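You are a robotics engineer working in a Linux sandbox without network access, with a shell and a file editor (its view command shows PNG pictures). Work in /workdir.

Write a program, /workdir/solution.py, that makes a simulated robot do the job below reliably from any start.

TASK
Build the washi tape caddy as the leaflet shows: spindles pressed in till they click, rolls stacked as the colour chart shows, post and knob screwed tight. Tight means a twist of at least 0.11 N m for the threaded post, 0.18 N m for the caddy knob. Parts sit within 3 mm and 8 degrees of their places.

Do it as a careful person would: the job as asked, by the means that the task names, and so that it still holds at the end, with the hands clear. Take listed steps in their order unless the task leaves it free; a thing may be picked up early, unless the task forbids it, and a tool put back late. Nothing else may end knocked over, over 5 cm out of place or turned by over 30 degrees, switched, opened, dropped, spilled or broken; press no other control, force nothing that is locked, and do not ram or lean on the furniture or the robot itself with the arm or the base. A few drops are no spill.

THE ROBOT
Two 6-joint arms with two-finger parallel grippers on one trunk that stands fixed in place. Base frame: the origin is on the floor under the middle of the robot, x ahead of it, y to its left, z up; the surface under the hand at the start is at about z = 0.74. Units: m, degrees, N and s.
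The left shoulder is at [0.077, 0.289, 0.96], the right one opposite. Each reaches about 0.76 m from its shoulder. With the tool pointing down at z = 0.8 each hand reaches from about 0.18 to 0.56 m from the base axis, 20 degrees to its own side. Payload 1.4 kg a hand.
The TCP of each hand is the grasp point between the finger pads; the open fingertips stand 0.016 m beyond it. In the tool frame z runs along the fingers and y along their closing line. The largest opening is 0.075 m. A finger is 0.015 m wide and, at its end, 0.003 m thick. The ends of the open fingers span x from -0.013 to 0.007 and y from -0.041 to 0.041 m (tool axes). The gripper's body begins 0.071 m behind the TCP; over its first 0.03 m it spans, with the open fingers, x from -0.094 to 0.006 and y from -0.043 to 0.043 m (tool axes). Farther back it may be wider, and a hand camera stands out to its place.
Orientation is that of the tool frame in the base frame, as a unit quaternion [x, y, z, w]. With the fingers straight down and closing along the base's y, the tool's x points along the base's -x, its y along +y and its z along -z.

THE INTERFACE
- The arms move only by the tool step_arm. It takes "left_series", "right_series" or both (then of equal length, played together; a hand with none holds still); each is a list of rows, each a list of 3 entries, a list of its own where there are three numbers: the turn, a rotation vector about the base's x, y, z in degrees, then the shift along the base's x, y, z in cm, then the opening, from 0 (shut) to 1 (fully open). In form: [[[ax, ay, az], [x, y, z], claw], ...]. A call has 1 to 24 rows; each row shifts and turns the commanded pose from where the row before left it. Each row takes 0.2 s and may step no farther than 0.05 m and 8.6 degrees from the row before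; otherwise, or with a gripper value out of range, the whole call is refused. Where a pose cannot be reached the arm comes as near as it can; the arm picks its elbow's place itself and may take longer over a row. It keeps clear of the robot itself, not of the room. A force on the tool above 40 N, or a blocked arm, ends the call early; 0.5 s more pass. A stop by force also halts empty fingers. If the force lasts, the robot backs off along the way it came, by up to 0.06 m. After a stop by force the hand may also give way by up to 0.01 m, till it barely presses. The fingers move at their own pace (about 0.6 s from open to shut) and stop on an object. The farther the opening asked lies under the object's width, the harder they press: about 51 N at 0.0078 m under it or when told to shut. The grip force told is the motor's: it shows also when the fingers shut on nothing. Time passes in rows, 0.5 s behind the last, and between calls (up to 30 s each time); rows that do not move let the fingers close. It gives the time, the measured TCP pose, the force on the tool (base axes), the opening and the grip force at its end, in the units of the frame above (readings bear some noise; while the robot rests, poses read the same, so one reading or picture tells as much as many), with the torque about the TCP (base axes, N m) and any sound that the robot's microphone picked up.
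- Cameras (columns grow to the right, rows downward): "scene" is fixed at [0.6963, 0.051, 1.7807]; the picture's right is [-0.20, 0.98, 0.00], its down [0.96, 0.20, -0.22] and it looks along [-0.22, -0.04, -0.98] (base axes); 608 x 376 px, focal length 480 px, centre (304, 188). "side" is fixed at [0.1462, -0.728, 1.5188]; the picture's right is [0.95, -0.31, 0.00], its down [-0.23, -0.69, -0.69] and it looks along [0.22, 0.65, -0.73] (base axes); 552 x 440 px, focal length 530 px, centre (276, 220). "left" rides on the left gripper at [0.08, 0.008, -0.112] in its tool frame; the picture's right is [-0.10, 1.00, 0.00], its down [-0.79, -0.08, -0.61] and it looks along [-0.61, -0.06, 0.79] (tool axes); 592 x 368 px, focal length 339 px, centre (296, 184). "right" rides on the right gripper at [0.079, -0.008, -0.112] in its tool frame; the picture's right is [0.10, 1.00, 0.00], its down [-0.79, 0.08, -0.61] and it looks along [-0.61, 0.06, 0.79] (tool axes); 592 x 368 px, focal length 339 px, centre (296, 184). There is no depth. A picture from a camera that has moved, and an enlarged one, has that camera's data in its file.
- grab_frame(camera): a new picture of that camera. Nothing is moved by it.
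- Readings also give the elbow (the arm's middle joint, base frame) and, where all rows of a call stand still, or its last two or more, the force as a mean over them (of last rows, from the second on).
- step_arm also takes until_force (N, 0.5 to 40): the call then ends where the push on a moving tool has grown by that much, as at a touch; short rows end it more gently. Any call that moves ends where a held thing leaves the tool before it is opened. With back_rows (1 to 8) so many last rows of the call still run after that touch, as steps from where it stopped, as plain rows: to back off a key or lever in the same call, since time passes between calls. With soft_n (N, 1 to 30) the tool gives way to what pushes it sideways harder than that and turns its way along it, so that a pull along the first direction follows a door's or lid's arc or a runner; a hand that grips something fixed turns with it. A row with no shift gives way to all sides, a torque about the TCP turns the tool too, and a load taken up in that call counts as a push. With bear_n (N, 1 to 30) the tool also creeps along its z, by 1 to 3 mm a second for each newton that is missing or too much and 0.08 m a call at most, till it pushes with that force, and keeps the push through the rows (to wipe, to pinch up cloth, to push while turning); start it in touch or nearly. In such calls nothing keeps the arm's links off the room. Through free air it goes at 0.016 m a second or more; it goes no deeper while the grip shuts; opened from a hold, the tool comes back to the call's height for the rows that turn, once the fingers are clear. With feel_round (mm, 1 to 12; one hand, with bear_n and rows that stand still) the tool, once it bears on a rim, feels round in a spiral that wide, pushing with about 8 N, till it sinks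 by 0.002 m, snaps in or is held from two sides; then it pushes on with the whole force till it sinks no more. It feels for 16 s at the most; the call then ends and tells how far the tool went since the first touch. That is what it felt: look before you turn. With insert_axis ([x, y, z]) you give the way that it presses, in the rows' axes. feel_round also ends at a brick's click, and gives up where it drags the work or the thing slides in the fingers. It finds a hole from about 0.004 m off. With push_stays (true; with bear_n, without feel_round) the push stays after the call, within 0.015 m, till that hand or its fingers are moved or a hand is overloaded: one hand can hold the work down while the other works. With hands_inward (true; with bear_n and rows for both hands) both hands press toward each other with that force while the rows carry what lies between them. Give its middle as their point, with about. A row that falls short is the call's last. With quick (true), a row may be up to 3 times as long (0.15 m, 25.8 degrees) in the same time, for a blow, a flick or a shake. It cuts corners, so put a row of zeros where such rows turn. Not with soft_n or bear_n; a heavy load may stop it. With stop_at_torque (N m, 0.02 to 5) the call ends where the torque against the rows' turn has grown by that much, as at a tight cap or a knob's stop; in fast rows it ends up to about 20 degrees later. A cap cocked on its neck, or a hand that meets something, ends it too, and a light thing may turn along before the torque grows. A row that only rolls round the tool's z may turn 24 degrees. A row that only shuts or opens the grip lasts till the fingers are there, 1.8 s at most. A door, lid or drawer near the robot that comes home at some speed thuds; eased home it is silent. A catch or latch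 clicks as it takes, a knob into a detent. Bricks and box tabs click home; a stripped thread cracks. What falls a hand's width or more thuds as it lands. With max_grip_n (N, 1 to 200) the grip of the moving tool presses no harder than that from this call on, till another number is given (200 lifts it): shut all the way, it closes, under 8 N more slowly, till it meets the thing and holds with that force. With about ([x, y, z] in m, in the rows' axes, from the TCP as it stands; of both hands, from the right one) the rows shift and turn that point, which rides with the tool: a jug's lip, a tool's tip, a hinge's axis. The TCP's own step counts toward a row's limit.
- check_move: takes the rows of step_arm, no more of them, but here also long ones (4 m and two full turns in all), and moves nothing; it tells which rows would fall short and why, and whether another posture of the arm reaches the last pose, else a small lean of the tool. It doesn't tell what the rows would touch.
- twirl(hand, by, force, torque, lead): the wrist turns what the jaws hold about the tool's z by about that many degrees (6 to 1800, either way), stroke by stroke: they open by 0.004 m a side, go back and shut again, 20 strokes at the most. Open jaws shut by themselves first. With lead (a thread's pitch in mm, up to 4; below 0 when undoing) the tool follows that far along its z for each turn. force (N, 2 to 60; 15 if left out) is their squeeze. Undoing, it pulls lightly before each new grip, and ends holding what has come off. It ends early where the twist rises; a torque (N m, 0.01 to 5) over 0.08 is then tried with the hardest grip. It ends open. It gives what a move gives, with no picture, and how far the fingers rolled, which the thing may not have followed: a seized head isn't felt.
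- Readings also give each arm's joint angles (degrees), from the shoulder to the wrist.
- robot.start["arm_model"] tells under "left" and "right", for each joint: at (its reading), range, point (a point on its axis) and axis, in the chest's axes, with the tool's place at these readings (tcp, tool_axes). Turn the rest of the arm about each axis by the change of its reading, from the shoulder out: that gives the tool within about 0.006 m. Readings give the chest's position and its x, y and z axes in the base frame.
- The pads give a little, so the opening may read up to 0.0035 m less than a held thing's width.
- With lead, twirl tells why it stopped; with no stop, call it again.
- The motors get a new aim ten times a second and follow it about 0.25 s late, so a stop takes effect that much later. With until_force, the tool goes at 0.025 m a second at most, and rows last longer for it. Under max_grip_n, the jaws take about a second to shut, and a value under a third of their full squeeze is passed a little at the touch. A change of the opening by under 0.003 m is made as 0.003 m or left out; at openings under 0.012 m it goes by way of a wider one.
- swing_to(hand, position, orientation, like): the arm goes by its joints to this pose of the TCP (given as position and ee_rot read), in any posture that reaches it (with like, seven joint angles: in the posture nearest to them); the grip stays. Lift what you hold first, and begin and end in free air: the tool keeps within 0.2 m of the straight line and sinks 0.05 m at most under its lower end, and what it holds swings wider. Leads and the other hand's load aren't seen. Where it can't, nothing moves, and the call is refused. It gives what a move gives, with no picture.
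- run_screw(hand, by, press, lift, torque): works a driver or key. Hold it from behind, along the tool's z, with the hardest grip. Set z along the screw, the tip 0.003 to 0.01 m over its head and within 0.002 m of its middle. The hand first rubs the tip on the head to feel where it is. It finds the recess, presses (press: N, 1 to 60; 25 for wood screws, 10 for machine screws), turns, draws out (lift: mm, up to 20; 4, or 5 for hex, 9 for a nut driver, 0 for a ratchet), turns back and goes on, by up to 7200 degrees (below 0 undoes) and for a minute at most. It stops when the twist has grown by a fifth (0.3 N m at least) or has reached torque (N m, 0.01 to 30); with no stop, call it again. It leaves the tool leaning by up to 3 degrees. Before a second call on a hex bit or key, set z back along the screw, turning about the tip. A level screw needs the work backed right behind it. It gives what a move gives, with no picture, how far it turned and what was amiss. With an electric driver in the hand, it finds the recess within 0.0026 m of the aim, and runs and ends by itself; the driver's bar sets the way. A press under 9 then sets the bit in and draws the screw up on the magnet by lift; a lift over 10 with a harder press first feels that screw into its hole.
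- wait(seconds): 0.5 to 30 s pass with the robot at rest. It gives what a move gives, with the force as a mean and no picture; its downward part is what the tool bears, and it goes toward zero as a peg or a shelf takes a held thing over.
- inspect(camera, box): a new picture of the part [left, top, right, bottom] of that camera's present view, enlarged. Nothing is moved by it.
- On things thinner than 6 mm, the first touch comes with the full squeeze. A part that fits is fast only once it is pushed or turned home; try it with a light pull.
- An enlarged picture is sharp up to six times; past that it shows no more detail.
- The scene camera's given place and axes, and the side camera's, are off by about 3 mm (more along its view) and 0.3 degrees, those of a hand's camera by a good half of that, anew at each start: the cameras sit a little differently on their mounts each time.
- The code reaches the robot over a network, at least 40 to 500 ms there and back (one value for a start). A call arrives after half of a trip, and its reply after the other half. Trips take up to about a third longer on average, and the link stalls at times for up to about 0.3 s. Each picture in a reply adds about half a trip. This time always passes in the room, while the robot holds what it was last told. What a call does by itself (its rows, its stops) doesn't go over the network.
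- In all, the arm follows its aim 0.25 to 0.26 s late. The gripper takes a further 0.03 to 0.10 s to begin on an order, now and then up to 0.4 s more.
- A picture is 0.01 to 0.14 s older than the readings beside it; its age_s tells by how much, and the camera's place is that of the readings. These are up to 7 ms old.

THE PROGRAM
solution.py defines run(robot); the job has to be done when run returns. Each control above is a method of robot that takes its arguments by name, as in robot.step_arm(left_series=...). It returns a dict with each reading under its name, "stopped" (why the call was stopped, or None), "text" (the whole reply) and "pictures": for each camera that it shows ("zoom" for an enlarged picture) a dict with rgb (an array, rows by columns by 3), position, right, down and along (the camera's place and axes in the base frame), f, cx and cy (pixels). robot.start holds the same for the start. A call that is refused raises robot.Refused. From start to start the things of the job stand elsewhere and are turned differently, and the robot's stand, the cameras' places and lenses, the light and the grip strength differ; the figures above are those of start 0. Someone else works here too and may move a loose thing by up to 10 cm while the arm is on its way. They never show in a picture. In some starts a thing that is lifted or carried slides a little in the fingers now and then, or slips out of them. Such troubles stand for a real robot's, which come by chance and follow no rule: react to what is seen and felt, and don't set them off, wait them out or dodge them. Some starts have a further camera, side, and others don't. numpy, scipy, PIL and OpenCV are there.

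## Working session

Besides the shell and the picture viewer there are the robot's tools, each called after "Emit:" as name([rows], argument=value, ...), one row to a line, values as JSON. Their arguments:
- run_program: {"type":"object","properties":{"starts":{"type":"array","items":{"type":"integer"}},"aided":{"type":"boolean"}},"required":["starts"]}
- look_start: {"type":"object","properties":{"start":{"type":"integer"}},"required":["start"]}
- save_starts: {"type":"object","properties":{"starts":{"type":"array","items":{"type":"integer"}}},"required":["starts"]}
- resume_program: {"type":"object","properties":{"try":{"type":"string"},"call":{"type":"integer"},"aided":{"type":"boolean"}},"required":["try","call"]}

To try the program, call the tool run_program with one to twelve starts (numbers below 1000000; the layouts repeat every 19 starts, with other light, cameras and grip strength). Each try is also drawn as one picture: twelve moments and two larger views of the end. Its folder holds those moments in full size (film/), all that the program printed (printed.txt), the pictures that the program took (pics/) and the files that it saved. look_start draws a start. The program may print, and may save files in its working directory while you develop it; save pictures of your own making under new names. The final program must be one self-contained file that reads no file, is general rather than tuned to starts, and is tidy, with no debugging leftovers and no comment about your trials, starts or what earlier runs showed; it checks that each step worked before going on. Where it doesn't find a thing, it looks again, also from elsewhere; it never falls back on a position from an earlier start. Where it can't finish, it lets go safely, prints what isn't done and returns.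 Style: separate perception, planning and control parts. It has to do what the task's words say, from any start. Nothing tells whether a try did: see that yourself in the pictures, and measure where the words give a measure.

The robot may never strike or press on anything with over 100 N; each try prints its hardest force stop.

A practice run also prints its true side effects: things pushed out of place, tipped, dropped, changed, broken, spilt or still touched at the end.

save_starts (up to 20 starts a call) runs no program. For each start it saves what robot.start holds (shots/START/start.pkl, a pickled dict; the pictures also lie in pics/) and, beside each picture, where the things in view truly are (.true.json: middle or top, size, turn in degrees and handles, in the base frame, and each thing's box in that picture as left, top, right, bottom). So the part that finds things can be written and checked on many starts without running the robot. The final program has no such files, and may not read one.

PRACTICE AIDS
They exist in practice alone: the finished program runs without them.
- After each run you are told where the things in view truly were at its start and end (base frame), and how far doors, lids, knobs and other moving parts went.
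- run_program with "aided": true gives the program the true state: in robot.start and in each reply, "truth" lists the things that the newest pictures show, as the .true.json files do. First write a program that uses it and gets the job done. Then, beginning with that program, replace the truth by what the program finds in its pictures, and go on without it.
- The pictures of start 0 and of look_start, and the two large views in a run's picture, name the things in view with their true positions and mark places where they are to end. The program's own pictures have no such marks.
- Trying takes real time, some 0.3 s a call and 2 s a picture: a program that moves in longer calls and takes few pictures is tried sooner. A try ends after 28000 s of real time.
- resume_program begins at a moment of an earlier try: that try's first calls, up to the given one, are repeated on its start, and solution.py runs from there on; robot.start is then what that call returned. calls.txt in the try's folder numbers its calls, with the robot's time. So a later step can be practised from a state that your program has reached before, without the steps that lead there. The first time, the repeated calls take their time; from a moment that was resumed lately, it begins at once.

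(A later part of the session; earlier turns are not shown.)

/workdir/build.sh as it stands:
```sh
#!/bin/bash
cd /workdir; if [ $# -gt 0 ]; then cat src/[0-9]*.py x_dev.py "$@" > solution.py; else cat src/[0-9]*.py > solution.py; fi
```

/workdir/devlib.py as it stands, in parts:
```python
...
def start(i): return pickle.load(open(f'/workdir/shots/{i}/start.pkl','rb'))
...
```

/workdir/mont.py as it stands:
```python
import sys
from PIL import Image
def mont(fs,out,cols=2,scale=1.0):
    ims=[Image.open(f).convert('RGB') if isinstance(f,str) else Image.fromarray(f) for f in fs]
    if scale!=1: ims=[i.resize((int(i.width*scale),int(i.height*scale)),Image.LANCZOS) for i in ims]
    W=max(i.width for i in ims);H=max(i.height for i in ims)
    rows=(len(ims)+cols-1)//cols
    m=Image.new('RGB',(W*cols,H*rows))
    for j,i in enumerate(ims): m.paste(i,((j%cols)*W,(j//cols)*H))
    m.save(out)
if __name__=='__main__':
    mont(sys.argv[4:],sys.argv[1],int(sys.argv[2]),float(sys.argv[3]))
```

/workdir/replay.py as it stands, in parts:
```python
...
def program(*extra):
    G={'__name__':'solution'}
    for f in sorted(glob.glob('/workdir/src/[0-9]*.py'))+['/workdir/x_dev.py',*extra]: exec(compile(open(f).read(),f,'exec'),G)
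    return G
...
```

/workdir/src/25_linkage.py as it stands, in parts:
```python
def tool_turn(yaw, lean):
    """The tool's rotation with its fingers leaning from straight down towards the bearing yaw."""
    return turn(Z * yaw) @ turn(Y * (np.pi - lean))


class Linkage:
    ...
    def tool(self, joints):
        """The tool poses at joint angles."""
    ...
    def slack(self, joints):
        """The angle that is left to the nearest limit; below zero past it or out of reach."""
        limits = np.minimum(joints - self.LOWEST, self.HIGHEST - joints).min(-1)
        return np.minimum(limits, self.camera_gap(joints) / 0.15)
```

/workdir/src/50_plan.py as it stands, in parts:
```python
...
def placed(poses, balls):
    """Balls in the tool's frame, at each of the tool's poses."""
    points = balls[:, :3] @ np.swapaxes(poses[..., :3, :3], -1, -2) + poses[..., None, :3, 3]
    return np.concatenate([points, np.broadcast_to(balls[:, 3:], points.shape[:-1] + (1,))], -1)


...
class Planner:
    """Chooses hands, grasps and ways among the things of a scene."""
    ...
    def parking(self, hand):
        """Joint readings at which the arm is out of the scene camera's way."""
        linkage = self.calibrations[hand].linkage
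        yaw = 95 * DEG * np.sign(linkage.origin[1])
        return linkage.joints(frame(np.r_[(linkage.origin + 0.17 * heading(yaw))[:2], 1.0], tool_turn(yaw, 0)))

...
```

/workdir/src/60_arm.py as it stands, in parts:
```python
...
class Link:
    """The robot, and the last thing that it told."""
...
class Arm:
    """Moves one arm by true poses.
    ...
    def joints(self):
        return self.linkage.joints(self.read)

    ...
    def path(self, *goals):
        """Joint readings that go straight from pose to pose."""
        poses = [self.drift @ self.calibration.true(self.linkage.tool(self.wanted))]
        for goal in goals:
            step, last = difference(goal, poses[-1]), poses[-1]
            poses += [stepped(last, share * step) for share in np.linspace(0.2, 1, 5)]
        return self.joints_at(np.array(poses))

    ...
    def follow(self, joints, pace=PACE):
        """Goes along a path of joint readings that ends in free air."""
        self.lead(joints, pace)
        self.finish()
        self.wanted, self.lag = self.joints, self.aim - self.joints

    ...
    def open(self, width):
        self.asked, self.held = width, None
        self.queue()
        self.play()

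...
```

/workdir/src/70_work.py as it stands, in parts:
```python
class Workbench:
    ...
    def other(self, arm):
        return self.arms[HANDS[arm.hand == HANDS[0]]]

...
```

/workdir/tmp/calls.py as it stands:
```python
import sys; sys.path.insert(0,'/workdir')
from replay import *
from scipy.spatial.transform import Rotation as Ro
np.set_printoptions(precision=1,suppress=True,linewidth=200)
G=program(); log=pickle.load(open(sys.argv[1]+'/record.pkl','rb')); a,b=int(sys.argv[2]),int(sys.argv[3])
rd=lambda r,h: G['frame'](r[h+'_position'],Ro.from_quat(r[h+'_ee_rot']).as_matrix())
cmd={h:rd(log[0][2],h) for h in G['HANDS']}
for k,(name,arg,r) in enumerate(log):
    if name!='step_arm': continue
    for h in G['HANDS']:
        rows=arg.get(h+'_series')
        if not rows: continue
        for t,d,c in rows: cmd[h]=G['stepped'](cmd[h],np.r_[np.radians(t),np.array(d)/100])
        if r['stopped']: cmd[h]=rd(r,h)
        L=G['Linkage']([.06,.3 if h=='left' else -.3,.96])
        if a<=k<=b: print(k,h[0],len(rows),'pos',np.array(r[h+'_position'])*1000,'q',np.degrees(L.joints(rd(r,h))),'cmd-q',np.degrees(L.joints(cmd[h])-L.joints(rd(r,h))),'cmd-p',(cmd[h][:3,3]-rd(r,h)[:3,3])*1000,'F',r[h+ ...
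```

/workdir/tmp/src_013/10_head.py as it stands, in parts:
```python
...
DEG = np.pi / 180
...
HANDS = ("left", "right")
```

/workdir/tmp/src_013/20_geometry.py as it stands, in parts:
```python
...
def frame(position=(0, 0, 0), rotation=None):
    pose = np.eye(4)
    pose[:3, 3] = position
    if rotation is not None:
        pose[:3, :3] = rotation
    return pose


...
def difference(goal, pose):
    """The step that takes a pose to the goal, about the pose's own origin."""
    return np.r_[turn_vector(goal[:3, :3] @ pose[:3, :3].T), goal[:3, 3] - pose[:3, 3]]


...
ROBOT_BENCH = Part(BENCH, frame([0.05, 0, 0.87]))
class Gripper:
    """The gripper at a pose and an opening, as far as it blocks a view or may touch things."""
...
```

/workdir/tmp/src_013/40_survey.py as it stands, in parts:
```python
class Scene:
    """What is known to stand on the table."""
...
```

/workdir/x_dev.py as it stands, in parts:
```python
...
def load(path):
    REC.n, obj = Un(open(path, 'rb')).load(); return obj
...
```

```bash
cd /workdir; python tmp/calls.py runs/014_start3 316 327 | cut -c1-330; grep -h "out of reach" runs/01[234]_start*/notes.txt | cut -c1-220 | sort | uniq -c | sort -rn | head -30; cat tmp/body.py
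```

```text
316 l 7 pos [520.8 -22.2 867.2] q [-31.47  51.41  59.63  38.9  -18.41  25.77] cmd-q [-0.07  0.42 -1.05  0.48  0.22 -0.21] cmd-p [ 1.66 -1.27  1.38] F [-0.3, -0.2, -2.2] w 0.0455  []
319 l 12 pos [406.9 313.2 975.5] q [ 16.49  15.24  92.26  72.92 -44.8   86.04] cmd-q [-0.33  0.11 -0.44 -0.18 -0.06 -0.56] cmd-p [ 2.18 -1.59  1.38] F [2.8, 0.9, -0.5] w 0.0455  []
320 r 23 pos [323.5 145.4 812.7] q [ 69.91  54.9   68.48  43.73 -47.64  72.26] cmd-q [ 1.57  0.49 -0.89 -0.14 -1.89  2.12] cmd-p [-6.66 10.18  3.26] F [2.3, 8.0, -1.5] w 0.0522  ["right hand out of reach, approached as far as the arm can: row 22 (row 22: the arm would meet the robot's body; short by 0.012 m and 2.0 degrees)"]
321 r 10 pos [323.2 144.9 813.9] q [ 69.94  54.91  68.16  44.36 -47.73  72.43] cmd-q [ 1.4  -4.72 -9.94 14.1  -1.41  1.42] cmd-p [-6.93  7.86 82.85] F [0.3, 4.0, -0.6] w 0.0522  ["right hand out of reach, approached as far as the arm can: row 2 (row 2: the arm would meet the robot's body; short by 0.008 m and 0.0 degrees)"]
322 r 10 pos [323.2 144.9 813.9] q [ 69.94  54.91  68.16  44.36 -47.73  72.43] cmd-q [  1.26  -1.99 -33.38  35.13  -1.02   0.89] cmd-p [ -7.5    5.05 162.39] F [0.2, 3.5, -0.8] w 0.0522  ["right hand out of reach, approached as far as the arm can: row 1 (row 1: the arm would meet the robot's body; short by 0.003 m and 1.0 degree
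323 r 10 pos [323.2 144.9 813.9] q [ 69.94  54.91  68.16  44.36 -47.73  72.43] cmd-q [  1.12   0.7  -54.41  53.79  -0.63   0.35] cmd-p [ -8.08   2.25 241.92] F [0.2, 3.3, 0.3] w 0.0522  ["right hand out of reach, approached as far as the arm can: row 1 (row 1: the arm would meet the robot's body; short by 0.003 m and 1.0 degrees
324 r 10 pos [323.2 144.8 813.9] q [ 69.93  54.89  68.21  44.34 -47.73  72.42] cmd-q [  0.98  -5.73 -54.46  60.59  -0.25  -0.17] cmd-p [ -8.65  -0.45 321.45] F [1.3, 4.0, -0.7] w 0.0522  ["right hand out of reach, approached as far as the arm can: row 1 (row 1: the arm would meet the robot's body; short by 0.004 m and 1.0 degree
325 r 10 pos [323.2 144.8 813.9] q [ 69.93  54.89  68.21  44.34 -47.73  72.42] cmd-q [  0.84 -11.15 -54.46  66.34   0.13  -0.71] cmd-p [ -9.22  -3.26 400.98] F [0.5, 3.3, -0.5] w 0.0522  ["right hand out of reach, approached as far as the arm can: row 1 (row 1: the arm would meet the robot's body; short by 0.004 m and 1.0 degree
326 r 10 pos [323.2 144.8 813.9] q [ 69.93  54.89  68.21  44.34 -47.73  72.42] cmd-q [  0.7  -15.7  -54.46  71.21   0.5   -1.24] cmd-p [ -9.79  -6.06 480.52] F [1.4, 2.5, 0.1] w 0.0522  ["right hand out of reach, approached as far as the arm can: row 1 (row 1: the arm would meet the robot's body; short by 0.004 m and 1.0 degrees
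      1 [326] MISHAP the right arm was stopped: out of reach
      1 [325] MISHAP the right arm was stopped: out of reach
      1 [324] MISHAP the right arm was stopped: out of reach
      1 [323] MISHAP the right arm was stopped: out of reach
      1 [322] MISHAP the right arm was stopped: out of reach
      1 [321] MISHAP the right arm was stopped: out of reach
      1 [320] MISHAP the right arm was stopped: out of reach
      1    [43] None ["right hand out of reach, approached as far as the arm can: row 1 (row 1: the arm would meet the robot's body; short by 0.005 m and 8.0 degrees)"]
      1    [42] None ["right hand out of reach, approached as far as the arm can: row 19 (row 19: the arm would meet the robot's body; short by 0.004 m and 8.0 degrees)"]
      1    [36] None ["right hand out of reach, approached as far as the arm can: row 14 (row 14: the arm would meet the robot's body; short by 0.003 m and 3.0 degrees)"]
      1    [326] None ["right hand out of reach, approached as far as the arm can: row 1 (row 1: the arm would meet the robot's body; short by 0.004 m and 1.0 degrees)"]
      1    [325] None ["right hand out of reach, approached as far as the arm can: row 1 (row 1: the arm would meet the robot's body; short by 0.004 m and 1.0 degrees)"]
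      1    [324] None ["right hand out of reach, approached as far as the arm can: row 1 (row 1: the arm would meet the robot's body; short by 0.004 m and 1.0 degrees)"]
      1    [323] None ["right hand out of reach, approached as far as the arm can: row 1 (row 1: the arm would meet the robot's body; short by 0.003 m and 1.0 degrees)"]
      1    [322] None ["right hand out of reach, approached as far as the arm can: row 1 (row 1: the arm would meet the robot's body; short by 0.003 m and 1.0 degrees)"]
      1    [321] None ["right hand out of reach, approached as far as the arm can: row 2 (row 2: the arm would meet the robot's body; short by 0.008 m and 0.0 degrees)"]
      1    [320] None ["right hand out of reach, approached as far as the arm can: row 22 (row 22: the arm would meet the robot's body; short by 0.012 m and 2.0 degrees)"]
      1    [29] None ["right hand out of reach, approached as far as the arm can: row 7 (row 7: the arm would meet the robot's body; short by 0.005 m and 1.0 degrees)"]
      1    [20] None ["left hand out of reach, approached as far as the arm can: row 1 (row 1: the arm would meet the robot's body; short by 0.009 m and 5.0 degrees)"]
      1    [18] None ["left hand out of reach, approached as far as the arm can: row 1 (row 1: the arm would meet the robot's body; short by 0.003 m and 6.0 degrees)"]
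      1    [17] None ["left hand out of reach, approached as far as the arm can: row 14 (row 14: the arm would meet the robot's body; short by 0.005 m and 6.0 degrees)"]
from stiff import *
for s in (0,2,3,4,5,6,7,8):
    log=pickle.load(open(f'/workdir/runs/012_start{s}/record.pkl','rb'))
    for n,(name,a,r) in enumerate(log):
        if name=='step_arm' and 'out of reach' in r['text']:
            h='left' if 'left_series' in a else 'right'; R=Ro.from_quat(r[h+'_ee_rot']).as_matrix()
            print(s,n,h,r[h+'_position'],'z',R[:,2],'x',R[:,0],r[h+'_joint angles'],r[h+'_elbow'],[l[60:] for l in r['text'].split('\n') if 'reach' in l])
```

```bash
cd /workdir; python - <<'E'
import pickle, numpy as np
log=pickle.load(open('runs/014_start3/record.pkl','rb'))
for k in range(319,326):
    name,arg,r=log[k]
    print(k,name,{a:(np.round(np.array([[*x[0],*x[1],x[2]] for x in b]),2).tolist() if 'series' in a and len(b)<5 else (len(b) if 'series' in a else b)) for a,b in arg.items()})
    print(r['text'][:900] if k in(320,321) else (r['right_position'], r['right_joint angles'], r['right_elbow']))
print(log[0][2]['arm_model']['right'])
E
```

```text
319 step_arm {'left_series': 12}
([0.3384, -0.4348, 0.9776], [-41.3, 10.4, 0.0, 97.5, 81.1, 47.3, -109.1], [0.111, -0.3449, 1.22])
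320 step_arm {'right_series': 23}
time: 580.1
left_position: [0.4069, 0.3132, 0.9756]
left_ee_rot: [0.526, 0.76, -0.241, 0.295]
left_wrist_force: [2.4, 0.8, -0.4]
left_torque: [0.03, 0.0, -0.03]
left_grip_width: 0.0455
left_grasp_force: 0.1
left_joint angles: [-16.5, 15.3, 0.0, 92.2, 73.1, 45.2, -86.1]
left_elbow: [0.1461, 0.325, 1.2149]
right_position: [0.3235, 0.1454, 0.8127]
right_ee_rot: [0.064, 0.908, -0.033, 0.413]
right_wrist_force: [2.3, 8.0, -1.5]
right_torque: [-0.05, -0.03, -0.02]
right_grip_width: 0.0522
right_grasp_force: 0.0
right_joint angles: [69.9, 54.9, 0.0, 68.4, 43.9, 137.6, 72.3]
right_elbow: [0.141, -0.0779, 1.112]
right hand out of reach, approached as far as the arm can: row 22 (row 22: the arm would meet the robot's body; short by 0.012 m and 2.0 degrees)
right joints allow a turn about the tool's z of: [40.0, -200.0]
chest position: [0.0, -0.0001, 0.9601]
chest axes: [[1.0, 0.0, 0.0], [0.0, 1.0,
321 step_arm {'right_series': 10}
time: 581.1
left_position: [0.4069, 0.3131, 0.9756]
left_ee_rot: [0.526, 0.76, -0.241, 0.295]
left_wrist_force: [2.8, 1.3, -0.1]
left_torque: [0.03, 0.0, 0.01]
left_grip_width: 0.0455
left_grasp_force: 0.1
left_joint angles: [-16.5, 15.3, 0.0, 92.2, 73.1, 45.2, -86.1]
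left_elbow: [0.1461, 0.325, 1.2149]
right_position: [0.3232, 0.1449, 0.8139]
right_ee_rot: [0.064, 0.908, -0.035, 0.413]
right_wrist_force: [0.3, 4.0, -0.6]
right_torque: [-0.01, 0.0, 0.0]
right_grip_width: 0.0522
right_grasp_force: 0.1
right_joint angles: [69.9, 54.8, 0.0, 68.2, 44.3, 137.6, 72.3]
right_elbow: [0.141, -0.0779, 1.112]
right hand out of reach, approached as far as the arm can: row 2 (row 2: the arm would meet the robot's body; short by 0.008 m and 0.0 degrees)
right joints allow a turn about the tool's z of: [40.0, -200.0]
chest position: [0.0, -0.0001, 0.9601]
chest axes: [[1.0, 0.0, 0.0], [0.0, 1.0, 0.0], 
322 step_arm {'right_series': 10}
([0.3232, 0.1449, 0.8139], [69.9, 54.8, 0.0, 68.2, 44.3, 137.6, 72.3], [0.141, -0.0779, 1.112])
323 step_arm {'right_series': 10}
([0.3232, 0.1449, 0.8139], [69.9, 54.8, 0.0, 68.2, 44.3, 137.6, 72.3], [0.141, -0.0779, 1.112])
324 step_arm {'right_series': 10}
([0.3232, 0.1448, 0.8139], [69.9, 54.8, 0.0, 68.2, 44.3, 137.6, 72.3], [0.141, -0.0779, 1.112])
325 step_arm {'right_series': 10}
([0.3232, 0.1448, 0.8139], [69.9, 54.8, 0.0, 68.2, 44.3, 137.6, 72.3], [0.141, -0.0779, 1.112])
{'at': [23.9, 4.09, 0.0, 91.11, 84.67, 89.76, 23.79], 'range': [[-148.0, 173.0], [-88.0, 118.0], [0.0, 0.0], [2.0, 175.0], [-88.0, 88.0], [2.0, 178.0], [-118.0, 118.0]], 'point': [[0.06, -0.3, -0.0409], [0.0783, -0.2919, 0.0], [0.0783, -0.2919, 0.0], [0.0955, -0.2843, 0.2633], [0.3235, -0.1832, 0.3009], [0.3598, -0.1672, 0.227], [0.3237, -0.183, 0.1916]], 'axis': [[0.0, 0.0, 1.0], [-0.4051, 0.9143, 0.0], [0.0, 0.0, 0.0], [-0.4051, 0.9143, 0.0], [-0.4051, 0.9143, 0.0], [-0.9143, -0.4051, -0.0024], [0.0005, 0.0049, -1.0]], 'slides': [False, False, False, False, False, False, False], 'tcp': [0.2798, -0.1824, 0.0606], 'tool_axes': [[-1.0, -0.0018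, -0.0005], [-0.0018, 1.0, 0.0049], [0.0005, 0.0049, -1.0]]}
```

View /workdir/start0/pics/000_side.png

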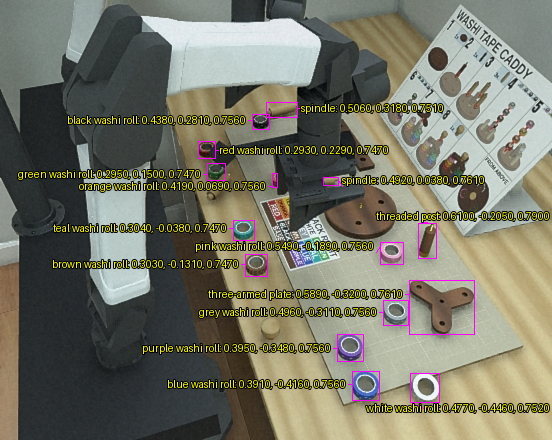

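```bash
cd /workdir; python - <<'E'
import pickle, numpy as np
log=pickle.load(open('runs/014_start3/record.pkl','rb'))
for k in (321,322,323):
    name,arg,r=log[k]
    print(k, np.round(np.array([[*x[0],*x[1],x[2]] for x in arg['right_series'][:3]]),2).tolist())
E
grep -n "ROBOT_BENCH\|^BENCH" src/20_geometry.py; sed -n '/^class Gripper/,/^class [A-Z][a-z]*[^r]:/p' src/20_geometry.py | head -80
```

```text
321 [[-0.58, 0.52, 0.29, -0.07, -0.15, 0.36, 0.69], [-0.0, -0.0, -0.0, 0.0, -0.02, 0.82, 0.69], [-0.0, -0.0, -0.0, 0.0, -0.01, 0.98, 0.69]]
322 [[-0.58, 0.52, 0.29, -0.07, -0.15, 0.35, 0.69], [-0.0, -0.0, -0.0, 0.0, -0.01, 0.81, 0.69], [-0.0, -0.0, -0.0, 0.0, -0.01, 0.96, 0.69]]
323 [[-0.58, 0.52, 0.29, -0.07, -0.15, 0.35, 0.69], [-0.0, -0.0, -0.0, 0.0, -0.01, 0.81, 0.69], [-0.0, -0.0, -0.0, 0.0, -0.01, 0.96, 0.69]]
333:BENCH = Slab("robot's bench", (240, 870, 54), 10)
384:ROBOT_BENCH = Part(BENCH, frame([0.05, 0, 0.87]))
class Gripper:
    """The gripper at a pose and an opening, as far as it blocks a view or may touch things."""

    # Cuts through a finger in MM: tool z, rear x, front x, thickness.
    CUTS = np.array([(16, -7, 5.5, 2.7), (0, -20, 6, 5.3), (-12, -31, 6, 7.5), (-37, -60, 6, 18),
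                     (-55, -94, 6, 25.5), (-71, -94, 6, 25.5)]) * MM
    FULL_OPENING = 75 * MM
    BULK = np.array([(x, y, -82, 13) for x in np.linspace(-84, -4, 5) for y in (-33, -11, 11, 33)]
                    + [(-44, 0, -115, 42), (-44, 0, -170, 52)]
                    + [(15, 0, -115, 12), (35, 0, -115, 12), (55, 0, -115, 12), (83, -6, -116, 22), (83, 6, -116, 22)]) * MM

    def __init__(self, pose, opening):
        self.pose, self.opening = pose, opening

    @staticmethod
    def hull(cuts):
        corners = [(x, y, z) for z, rear, front, thickness in cuts
                   for x in (rear, front) for y in (0, thickness)]
        return np.unique(ConvexHull(corners).equations.round(9), axis=0)

    @classmethod
    @functools.lru_cache(64)
    def balls(cls, opening):
        """Balls (x, y, z, radius) in the tool's frame that outline the whole hand."""
        balls = []
        for z in np.array([16, 10, 2, -6, -15, -26, -38, -55]) * MM:
            rear, front, thickness = (np.interp(-z, -cls.CUTS[:, 0], cls.CUTS[:, k]) for k in (1, 2, 3))
            for x in np.linspace(rear, front, 3 if z > -20 * MM else 5):
                for side, depth in itertools.product((-1, 1), (0, thickness)):
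                    balls.append((x, side * (opening / 2 + depth), z, max(-z, 0) / 40))
        return np.r_[balls, cls.BULK]

    def hides(self, points, eye):
        local = inverse(self.pose)
        points, eye = apply(local, points), apply(local, eye)
        if length(eye) < 0.16:
            share = (-0.058 - eye[2]) / np.maximum(points[:, 2] - eye[2], 1e-9)
            hidden = eye[0] + share * (points[:, 0] - eye[0]) < 0.008
        else:
            hidden = Cluster(self.BULK + [0, 0, 0, 8 * MM]).hides(points, eye)
        for side, planes in itertools.product((-1, 1), FINGER_HULLS):
            start, end = (p * [1, side, 1] - Y * self.opening / 2 for p in (eye, points))
            margin = np.where(planes[:, 1] < -0.99, 0.6 * MM, 1.5 * MM)
            height = planes[:, :3] @ start + planes[:, 3] - margin
            slope = (end - start) @ planes[:, :3].T
            cross = -height / np.where(abs(slope) < 1e-12, 1e-12, slope)
            enter = np.where(slope < 0, cross, 0).max(1)
            hidden |= enter < np.minimum(np.where(slope >= 0, cross, 1).min(1), 1)
        return hidden


FINGER_HULLS = [Gripper.hull(Gripper.CUTS[:3]), Gripper.hull(Gripper.CUTS[2:])]


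class Fingers(Shape):
    """The outline of the open fingers, as the hand's own camera sees it."""

    name = "fingers"
    middle, extent = np.zeros(3), 0.0

    def __init__(self, opening):
        self.rows = []
        for side in (-1, 1):
            inner, tip, bend, root = (np.array([x * MM, side * (opening / 2 + y * MM), z * MM]) for x, y, z in
                                      ((5.5, 0, 15.8), (5.5, 2.7, 15.8), (5.7, 7.4, -11.1), (5.9, 25.3, -54.1)))
            for start, end, outward, spacing in ((inner, tip, Z, 0.2), (tip, bend, Y * side, 1.5), (bend, root, Y * side, 2.5)):
                self.rows.append(line_rows(start + 0.12 * (end - start), end - 0.12 * (end - start),
                                           outward, spacing * MM, 1))

    def edges(self, eye):
        return np.concatenate(self.rows)
```

```bash
cd /workdir; cp -r src tmp/src_014; cat > x_4.py <<'E'
def experiment(robot):
    rng = np.random.default_rng(int(abs(robot.start['right_position'][0]) * 1e4))
    link = Link(robot); arms = {h: Arm(link, h) for h in HANDS}
    out = []
    pl = Planner(Scene(), {h: a.calibration for h, a in arms.items()})
    for hand in HANDS:
        arm = arms[hand]; other = arms[HANDS[hand == 'left']]
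        other.follow(np.linspace(other.joints, pl.parking(other.hand), 30))
        side = np.sign(arm.linkage.origin[1])
        arm.follow(np.linspace(arm.joints, arm.linkage.joints(frame([0.4, side * 0.1, 0.93], tool_turn(-side * 0.5, 0.3))), 30))
        n = 0
        while n < 330:
            pose = frame([rng.uniform(0.18, 0.45), rng.uniform(-0.4, 0.4), rng.uniform(0.76, 0.92)], tool_turn(rng.uniform(-np.pi, np.pi), rng.uniform(-30, 75) * DEG))
            q = arm.linkage.joints(pose)
            if arm.linkage.slack(q) < 2.5 * DEG: continue
            balls = np.r_[placed(pose, Gripper.balls(0.052)), arm.linkage.balls(q)]
            gaps = ROBOT_BENCH.gap(balls[:, :3]) - balls[:, 3]
            gap = gaps.min()
            if not (-0.015 < gap < 0.03 or (gap > 0.03 and -side * q[0] > 55 * DEG and rng.random() < 0.5) or (gap > 0.03 and rng.random() < 0.01)): continue
            qs = np.linspace(arm.joints, q, 7); qs[1:-1, 1] -= np.sin(np.linspace(0, np.pi, 7))[1:-1] * 12 * DEG
            poses = arm.linkage.tool(qs)
            rows = [[(s[:3] / DEG).tolist(), (s[3:] * 100).tolist(), 0.7] for s in (difference(b, a) for a, b in zip(poses, poses[1:]))]
            try: r = robot.robot.check_move(**{hand + '_series': rows})
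            except robot.Refused as e: r = {'text': 'REFUSED ' + str(e)}
            out.append((hand, pose, q, gap, int(gaps.argmin()), r['text'])); n += 1
    pickle.dump(out, open('probe.pkl', 'wb'))
    print(out[0][-1][:600]); print(out[5][-1][:600])
E
./build.sh x_4.py
```

```text
(no output)
```

Emit:
run_program(starts=[3])

```text
start 3: the program ran to its end; ended at 87 s after 664 calls; force stops 0; side effects: none; picture: runs/015_start3/film.png
truly, at the start (base frame, m): black washi roll middle [0.411, 0.182, 0.756], turned 148.0 degrees; brown washi roll middle [0.44, 0.074, 0.756], turned 99.0 degrees; grey washi roll middle [0.306, -0.442, 0.747], turned -55.0 degrees; white washi roll middle [0.5, -0.441, 0.753], turned -166.0 degrees; red washi roll middle [0.339, 0.068, 0.753], turned 77.0 degrees; orange washi roll middle [0.338, 0.139, 0.753], turned 171.0 degrees; yellow washi roll middle [0.538, 0.225, 0.756], turned 179.0 degrees; pink washi roll middle [0.29, -0.271, 0.747], turned 89.0 degrees; purple washi roll middle [0.29, -0.169, 0.747], turned 57.0 degrees; blue washi roll middle [0.289, -0.051, 0.747], turned 59.0 degrees; teal washi roll middle [0.553, 0.088, 0.756], turned -85.0 degrees; green washi roll middle [0.291, 0.226, 0.747], turned 87.0 degrees; three-armed plate middle [0.589, -0.32, 0.761], turned -90.0 degrees; threaded post middle [0.61, -0.205, 0.79], turned 90.0 degrees; spindle middle [0.444, 0.273, 0.76], turned -6.0 degrees; spindle middle [0.501, 0.128, 0.76], turned -115.0 degrees
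truly, at the end (base frame, m): black washi roll middle [0.411, 0.182, 0.756], turned 148.0 degrees; brown washi roll middle [0.44, 0.074, 0.756], turned 99.0 degrees; grey washi roll middle [0.306, -0.442, 0.747], turned -55.0 degrees; white washi roll middle [0.5, -0.441, 0.753], turned -166.0 degrees; red washi roll middle [0.339, 0.068, 0.753], turned 77.0 degrees; orange washi roll middle [0.338, 0.139, 0.753], turned 171.0 degrees; yellow washi roll middle [0.538, 0.225, 0.756], turned 179.0 degrees; pink washi roll middle [0.29, -0.271, 0.747], turned 89.0 degrees; purple washi roll middle [0.29, -0.169, 0.747], turned 57.0 degrees; blue washi roll middle [0.289, -0.051, 0.747], turned 59.0 degrees; teal washi roll middle [0.553, 0.088, 0.756], turned -85.0 degrees; green washi roll middle [0.291, 0.226, 0.747], turned 87.0 degrees; three-armed plate middle [0.589, -0.32, 0.761], turned -90.0 degrees; threaded post middle [0.61, -0.205, 0.79], turned 90.0 degrees; spindle middle [0.444, 0.273, 0.76], turned -6.0 degrees; spindle middle [0.501, 0.128, 0.76], turned -115.0 degrees
left hand would fall short: row 6 (row 6: the arm would meet the robot's body; short by 0.012 m and 2.0 degrees; no clear posture reaches the last pose from here; it does with the tool turned by [-2.0, 11.0, 9.0] degrees about the base axes)
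every row is in reach
calls 4 cpu 5
```

```bash
cd /workdir; cat > tmp/probe.py <<'E'
import sys; sys.path.insert(0,'/workdir')
from replay import *
import re
np.set_printoptions(precision=1,suppress=True,linewidth=200)
G=program(); out=pickle.load(open('runs/015_start3/probe.pkl','rb'))
nb=len(G['Gripper'].balls(0.052))
rows=[]
for hand,pose,q,gap,k,text in out:
    last='row 6' in text; ok='every row' in text
    why=re.findall(r'row (\d): ([^;)]*)',text)
    rows.append((gap*1000,k-nb,hand,ok,last,why[:1],np.degrees(q),pose[:3,3]*1000))
import collections
for lo,hi in zip([-15,-10,-5,0,3,6,9,12,16,20,25,30],[-10,-5,0,3,6,9,12,16,20,25,30,1000]):
    sel=[r for r in rows if lo<=r[0]<hi]
    print(lo,hi,len(sel),'fail',sum(not r[3] for r in sel),collections.Counter((r[1],r[3]) for r in sel).most_common(9))
for r in sorted(rows,key=lambda r:-r[0]):
    if not r[3] and r[0]>3: print(round(r[0]),*r[1:])
E
python tmp/probe.py | head -70
```

```text
-15 -10 43 fail 31 [((-2, True), 8), ((-2, False), 4), ((-28, False), 3), ((-46, False), 2), ((-1, True), 2), ((-3, False), 2), ((-6, False), 1), ((-30, False), 1), ((-126, False), 1)]
-10 -5 36 fail 17 [((-2, True), 6), ((-6, True), 4), ((-66, False), 2), ((-1, True), 2), ((-42, False), 2), ((-44, False), 2), ((-28, False), 2), ((-96, False), 1), ((-24, False), 1)]
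-5 0 71 fail 20 [((-2, True), 14), ((-1, True), 11), ((-30, False), 2), ((-110, True), 2), ((-6, False), 2), ((-28, False), 2), ((-68, True), 2), ((-48, False), 2), ((-46, True), 2)]
0 3 39 fail 2 [((-2, True), 11), ((-138, True), 3), ((-90, True), 3), ((-6, True), 2), ((-28, True), 2), ((-1, True), 2), ((-46, True), 2), ((-100, True), 2), ((-138, False), 1)]
3 6 38 fail 0 [((-1, True), 7), ((-2, True), 5), ((-28, True), 3), ((-86, True), 3), ((-46, True), 2), ((-6, True), 2), ((-64, True), 2), ((-126, True), 1), ((11, True), 1)]
6 9 33 fail 0 [((-2, True), 4), ((-1, True), 3), ((-44, True), 3), ((-28, True), 2), ((-122, True), 2), ((-24, True), 2), ((-140, True), 2), ((-46, True), 1), ((-90, True), 1)]
9 12 34 fail 0 [((-2, True), 9), ((-1, True), 3), ((-136, True), 3), ((-70, True), 2), ((-126, True), 2), ((-30, True), 2), ((-46, True), 1), ((-28, True), 1), ((-86, True), 1)]
12 16 42 fail 0 [((-2, True), 8), ((-28, True), 6), ((-1, True), 5), ((-66, True), 2), ((-70, True), 2), ((-138, True), 2), ((-46, True), 2), ((-6, True), 1), ((-114, True), 1)]
16 20 57 fail 0 [((-1, True), 10), ((-2, True), 8), ((-46, True), 4), ((-136, True), 4), ((-30, True), 4), ((-28, True), 3), ((-138, True), 3), ((-48, True), 2), ((-6, True), 2)]
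20 25 69 fail 0 [((-2, True), 13), ((-1, True), 9), ((-44, True), 6), ((-30, True), 4), ((-136, True), 3), ((-138, True), 3), ((-84, True), 3), ((-6, True), 3), ((-50, True), 2)]
25 30 62 fail 0 [((-2, True), 17), ((-138, True), 7), ((-1, True), 5), ((-70, True), 4), ((-30, True), 4), ((-28, True), 3), ((-6, True), 2), ((11, True), 2), ((-136, True), 2)]
30 1000 136 fail 0 [((0, True), 50), ((-1, True), 22), ((-2, True), 15), ((-44, True), 7), ((-138, True), 5), ((-46, True), 5), ((-136, True), 5), ((-84, True), 4), ((-30, True), 3)]
```

```bash
cd /workdir; cat src/45_calibrate.py; sed -n '/^class Slab/,/^class /p;/^class Part/,/^class /p' src/20_geometry.py; cat mock.py | head -120
```

```text
def locate_camera(parts, view, blockers, wide):
    """Where a camera truly is, from known parts in its picture: (pose, fit).

    With wide, the view's own pose may be off by ten degrees.
    """
    pivot = view.eye + view.pose[:3, 2] * 0.14
    starts = rough_motions(parts, view, blockers, pivot) if wide else [None]
    fits = [fit_edges(parts, [view], pivot, spread(4, 12), 8 * MM, blockers, start) for start in starts]
    fit = max(fits, key=lambda fit: fit.support)
    return inverse(fit.motion) @ view.pose, fit


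def rough_motions(parts, view, blockers, pivot):
    """The likeliest few turns of the parts about the eye that lay their edges on the picture's."""
    spots = np.stack(np.meshgrid(*(np.arange(1, side, 2.0) for side in view.size)), -1)
    field = np.pad(edge_field(view.tones(spots, 2.2), 0.05), 1)
    rows = visible_edges(parts, view.eye)
    rows = thinned(rows[view.shows(rows[:, :3], -40)], 500)
    if len(rows) < 20:
        return [None]
    _, normals = picture_normals(view, rows)
    weights = ((normals[:, 1] - 1j * normals[:, 0]) ** 2).astype(np.complex64)
    for blocker in blockers:
        far = view.eye + 0.4 * np.dstack([(spots - view.centre) / view.focal, np.ones(spots.shape[:2])]) @ view.pose[:3, :3].T
        field[1:-1, 1:-1][blocker.hides(far.reshape(-1, 3), view.eye).reshape(spots.shape[:2])] = 0
    pans = np.arange(-11, 11.1, 0.8) * DEG
    turns = Rotation.from_rotvec([(a, b, 0) for a in pans for b in pans]).as_matrix().astype(np.float32)
    found = []
    for roll, depth in itertools.product(np.arange(-9, 10, 2) * DEG, (-0.015, 0, 0.015)):
        local = (view.local(rows[:, :3]) @ turn(Z * roll).T + Z * depth).astype(np.float32)
        moved = turns @ local.T
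        pixels = (view.focal * moved[:, :2] / moved[:, 2:] + view.centre[:, None]) / 2 + 1
        column, row = (np.clip(pixels[:, k], 0, field.shape[1 - k] - 1).astype(int) for k in (0, 1))
        scores = (field[row, column] @ weights).real
        best = turns[scores.argmax()].astype(float)
        found.append((scores.max(), view.pose @ frame(best @ Z * depth, best @ turn(Z * roll)) @ inverse(view.pose)))
    found.sort(key=lambda pair: -pair[0])
    return [difference(motion @ frame(pivot), frame(pivot)) for _, motion in found[:3]]


class Calibration:
    """How one arm truly stands when its motors give a reading, learnt from its camera.

    The unknowns are an offset of each joint, the place of the arm on its stand and that of
    the camera on the hand.
    """

    PRIOR = np.r_[[4 * DEG] * 6, [0.8 * DEG] * 3, [8 * MM] * 3, [0.2 * DEG] * 3, [0.2 * MM] * 2, 0.4 * MM]

    def __init__(self, linkage, camera):
        self.linkage, self.told_camera, self.mount = linkage, camera, camera
        self.sightings, self.mountings, self.covariance = [], [], np.diag(self.PRIOR ** 2)
        self.adopt(np.zeros(18))

    def adopt(self, values):
        self.values, self.offsets = values, values[:6]
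        self.stand = twist(values[6:12], self.linkage.origin)
        self.camera = twist(values[12:], np.zeros(3)) @ self.mount

    def true(self, read):
        return self.stand @ self.linkage.tool(self.linkage.joints(read) + self.offsets)

    def joints(self, true):
        """The joint readings at which the tool is truly at these poses."""
        return self.linkage.joints(inverse(self.stand) @ true) - self.offsets

    def slack(self, joints):
        return np.minimum(self.linkage.slack(joints), self.linkage.slack(joints + self.offsets))

    def doubt(self, read):
        """How uncertain the camera's turn is at a reading, in radians."""
        values, slopes = self.values, []
        now = self.true(read) @ self.camera
        for step in np.eye(18) * 1e-4:
            self.adopt(values + step)
            slopes.append(difference(self.true(read) @ self.camera, now)[:3] / 1e-4)
        self.adopt(values)
        return float(np.sqrt(np.trace(np.transpose(slopes) @ self.covariance @ slopes)))

    def see_fingers(self, picture, opening):
        """Takes in where the empty fingers show, which tells how the camera sits on the hand."""
        fit = fit_edges([Part(Fingers(opening), np.eye(4))], [View(picture, self.told_camera)],
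                        self.told_camera[:3, 3], spread(0.2, 2), 3.5 * MM)
        if fit.support > 0.7:
            self.mountings.append(difference(fit.motion, np.eye(4)))
            self.mount = inverse(twist(np.median(self.mountings, axis=0), np.zeros(3))) @ self.told_camera
            self.adopt(self.values)

    def learn(self, read, camera, fit):
        """Takes in where the camera truly was at a reading."""
        covariance = fit.covariance + spread(0.12, 0.5)
        pivot = inverse(camera) @ frame(apply(inverse(fit.motion), fit.pivot))
        self.sightings.append((read, pivot, camera @ pivot, np.linalg.cholesky(np.linalg.inv(covariance)).T))
        result = least_squares(self.misses, self.values / self.PRIOR, loss="soft_l1", f_scale=2.0)
        self.adopt(result.x * self.PRIOR)
        self.covariance = np.linalg.inv(result.jac.T @ result.jac) * np.outer(self.PRIOR, self.PRIOR)

    def misses(self, scaled):
        self.adopt(scaled * self.PRIOR)
        cameras = self.true(np.array([read for read, *_ in self.sightings])) @ self.camera
        return np.concatenate([scaled] + [weight @ difference(seen, camera @ pivot) for camera, (_, pivot, seen, weight)
                                          in zip(cameras, self.sightings)])


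class Slab(Shape):
    """A flat box, its size in MM; its origin is the middle of its upper face."""

    def __init__(self, name, size, spacing, marks=()):
        self.name, self.size, self.spacing, self.marks = name, np.array(size) * MM, spacing * MM, list(marks)
        half = self.size * [0.5, 0.5, 0]
        self.rim = np.concatenate([line_rows(half * (out - along), half * (out + along), out, spacing * MM)
                                   for out, along in ((X, Y), (-X, Y), (Y, X), (-Y, X))])

    @property
    def middle(self):
        return -Z * self.size[2] / 2

    @property
    def extent(self):
        return length(self.size) / 2

    def skin(self, spacing):
        return np.concatenate([self.rim[:, :3], self.rim[:, :3] - Z * self.size[2]])

    def edges(self, eye):
        near = ((eye - self.rim[:, :3]) * self.rim[:, 6:9]).sum(1) > 0
        foot = self.rim[near & (self.size[2] > 0)]
        foot[:, 2] = -self.size[2]
        return np.concatenate([self.rim, foot, *self.marks])

    def hides(self, points, eye):
        ray = np.where(abs(eye - points) < 1e-9, 1e-9, eye - points)
        sides = [(self.middle + sign * (self.size / 2 - 0.4 * MM) - points) / ray for sign in (-1, 1)]
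        enter, leave = np.minimum(*sides).max(1), np.maximum(*sides).min(1)
        return (np.maximum(enter, 0) < np.minimum(leave, 1)) & (self.size[2] > 0)

    def gap(self, points):
        out = abs(points - self.middle) - self.size / 2
        return np.linalg.norm(np.maximum(out, 0), axis=-1) + np.minimum(out.max(-1), 0)


class Cluster(Shape):
class Part:
    """One thing on the table: a shape at a pose."""

    def __init__(self, shape, pose, colour=None):
        self.shape, self.pose, self.colour = shape, pose, colour

    @property
    def name(self):
        return f"{self.colour} {self.shape.name}" if self.colour else self.shape.name

    @property
    def middle(self):
        return apply(self.pose, self.shape.middle)

    @property
    def axis(self):
        return self.pose[:3, 2]

    @property
    def face(self):
        """Points where the part shows its own colour."""
        if self.shape is ROLL:
            ring = 17.3 * MM * around(np.arange(24) * 15 * DEG)
            return apply(self.pose, ring + Z * (ROLL_HEIGHT if self.axis[2] > 0 else 0))
        return apply(self.pose, self.shape.skin(6 * MM) * 0.7 + self.shape.middle * 0.3)

    def at(self, pose):
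        return Part(self.shape, pose, self.colour)

    def hides(self, points, eye):
        sight = unit(points - eye)
        near = np.linalg.norm(np.cross(self.middle - eye, sight), axis=1) < self.shape.extent
        hidden = np.zeros(len(points), bool)
        if near.any():
            local = inverse(self.pose)
            hidden[near] = self.shape.hides(apply(local, points[near]), apply(local, eye))
        return hidden

    def gap(self, points):
        return self.shape.gap(apply(inverse(self.pose), points))


def bounds(parts, margin):
    """The corners of a box round some parts."""
    skin = np.concatenate([apply(part.pose, part.shape.skin(12 * MM)) for part in parts])
    return np.array(list(itertools.product(*zip(skin.min(0) - margin, skin.max(0) + margin))))


ROBOT_BENCH = Part(BENCH, frame([0.05, 0, 0.87]))


class Gripper:
"""kinematic mock: perception is stubbed, catches exceptions and planning failures"""
from replay import *
import time,traceback
from scipy.spatial.transform import Rotation as Ro
def mock(i,extra,verbose=False):
    G=program(*extra); frame,MM=G['frame'],.001
    st=pickle.load(open(f'/workdir/shots/{i}/start.pkl','rb')); M=pickle.load(open('/workdir/tmp/maps.pkl','rb'))[i]
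    class Ref(Exception): pass
    class R:
        replay=True; Refused=Ref; start=st
        def __init__(s):
            s.p={h:frame(st[h+'_position'],Ro.from_quat(st[h+'_ee_rot']).as_matrix()) for h in G['HANDS']}; s.w=dict(left=.075,right=.075); s.t=0; s.pics=0; s.n=0; s.turned=0; s.calls=0
        def reply(s,stopped=None,text=''):
            r=dict(st,stopped=stopped,text=text,pictures={},time=round(s.t,1),heard='snap' if s.n%3==0 else None); s.n+=1
            for h,p in s.p.items(): r.update({h+'_position':p[:3,3].tolist(),h+'_ee_rot':Ro.from_matrix(p[:3,:3]).as_quat().tolist(),h+'_grip_width':s.w[h],h+'_wrist_force':[0,0,0],h+'_mean force':[0,0,0]})
            return r
        def step_arm(s,**a):
            stopped=None; n=0; s.calls+=1
            for h in G['HANDS']:
                rows=a.get(h+'_series')
                if rows is None: continue
                assert 1<=len(rows)<=24; n=len(rows)
                for t,d,c in rows:
                    assert np.linalg.norm(t)<=8.6 and np.linalg.norm(d)<=5 and 0<=c<=1,(t,d,c)
                    s.p[h]=G['stepped'](s.p[h],np.r_[np.radians(t),np.array(d)/100]); w=c*.075
                    L=G['Linkage']([.06,.3 if h=='left' else -.3,.96]); sl=L.slack(L.joints(s.p[h]))
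                    if sl<-.01: print('  out of range',h,np.degrees(L.joints(s.p[h])).round(),round(float(sl),3),[f.name for f in traceback.extract_stack() if 'src' in f.filename][-6:-2],[l for l in G['LOG'].getvalue().split('\n') if 'STEP' in l][-1:])
                    if c==0: w=G['CUR'][0]
                    if abs(w-s.w[h])>.002: s.t+=.4
                    s.w[h]=w
                    if 'stop_at_torque' in a:
                        s.turned+=abs(t[2])
                        if s.turned>1500: stopped='the torque grew'; break
            s.t+=.2*n+.8; return s.reply(stopped,'')
        def grab_frame(s,camera): s.pics+=1; p=st['pictures'][camera]; return dict(s.reply(),pictures={camera:p,'zoom':p})
        def inspect(s,camera,box):
            p=st['pictures'][camera]; assert box[0]>=0 and box[1]>=0 and box[2]<=p['rgb'].shape[1] and box[3]<=p['rgb'].shape[0],box
            return s.grab_frame(camera)
    r=R(); G['CUR']=[0]; W=G['Workbench']; H=G['Handling']
    G['fit_edges']=lambda parts,views,pivot,doubt,reach,blockers=(),start=None: G['Fit'](np.eye(4),pivot,doubt,.9,100)
    G['seek_edges']=lambda parts,views,pivot,doubt,*a: G['Fit'](np.eye(4),pivot,doubt,.9,100)
    def run(self,wanted):
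        if not self.scene.parts:
            self.scene.parts=[G['Part'](G['SHAPES'][n],p,c) for n,p,c in M]
            if not self.scene.all(G['POST']): self.scene.parts.append(G['Part'](G['POST'],G['shifted'](frame(self.scene.the(G['BASE']).pose[:3,3]),[.07,-.135,-.0175])))
    G['Search'].run=run; W.calibrate=lambda s,a:[]; W.search_closely=lambda s,w:None
    G['read_chart']=lambda *a:{'back':['black','brown','grey','white'],'left':['red','orange','yellow','pink'],'right':['purple','blue','teal','green']}
    pick=H.grasp
    def p2(s,part,T,*a): G['CUR'][0]=G['GRASPS'][part.shape].width-.001; r.turned=0; return pick(s,part,T,*a)
    H.grasp=p2; W.see_seated=lambda s,part,step,views:0. if len(views)>1 else np.inf
    route=G['Planner'].route
    def r2(s,hand,start,goal,balls,obs):
        J=route(s,hand,start,goal,balls,obs); c=s.calibrations[hand]; g=G['room'](G['placed'](c.linkage.tool(J),balls),obs)
        if g.min()<min(g[0],g[-1],.012)-.001: print('  tight route',hand,np.round([g[0],g.min(),g[-1]],4),g.argmin(),[f.name for f in traceback.extract_stack() if 'src' in f.filename][-5:],[l for l in G['LOG'].getvalue().split('\n') if 'STEP' in l][-1:],[(o.name,o.middle.round(3)) for o in obs if G['room'](G['placed'](c.linkage.tool(J[g.argmin()])[None],balls),[o])[0]<g.min()+1e-6],c.linkage.tool(J[[0,g.argmin(),-1]])[:,:3,3].round(3))
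        return J
    G['Planner'].route=r2
    t=time.time(); G['run'](r); L=G['LOG'].getvalue().split('\n')
    print(i,'sim',round(r.t),'pics',r.pics,'calls',r.calls,[l for l in L if 'MISHAP' in l][:3],sum('STEP' in l for l in L),'relays',sum('set down' in l for l in L),flush=True)
    if verbose: print('\n'.join(l[:100] for l in L if any(k in l for k in ('STEP','pick','place','stroke','set down'))))
if __name__=='__main__':
    for i in sys.argv[2:]: mock(int(i),sys.argv[1].split(','),len(sys.argv)==3)
```

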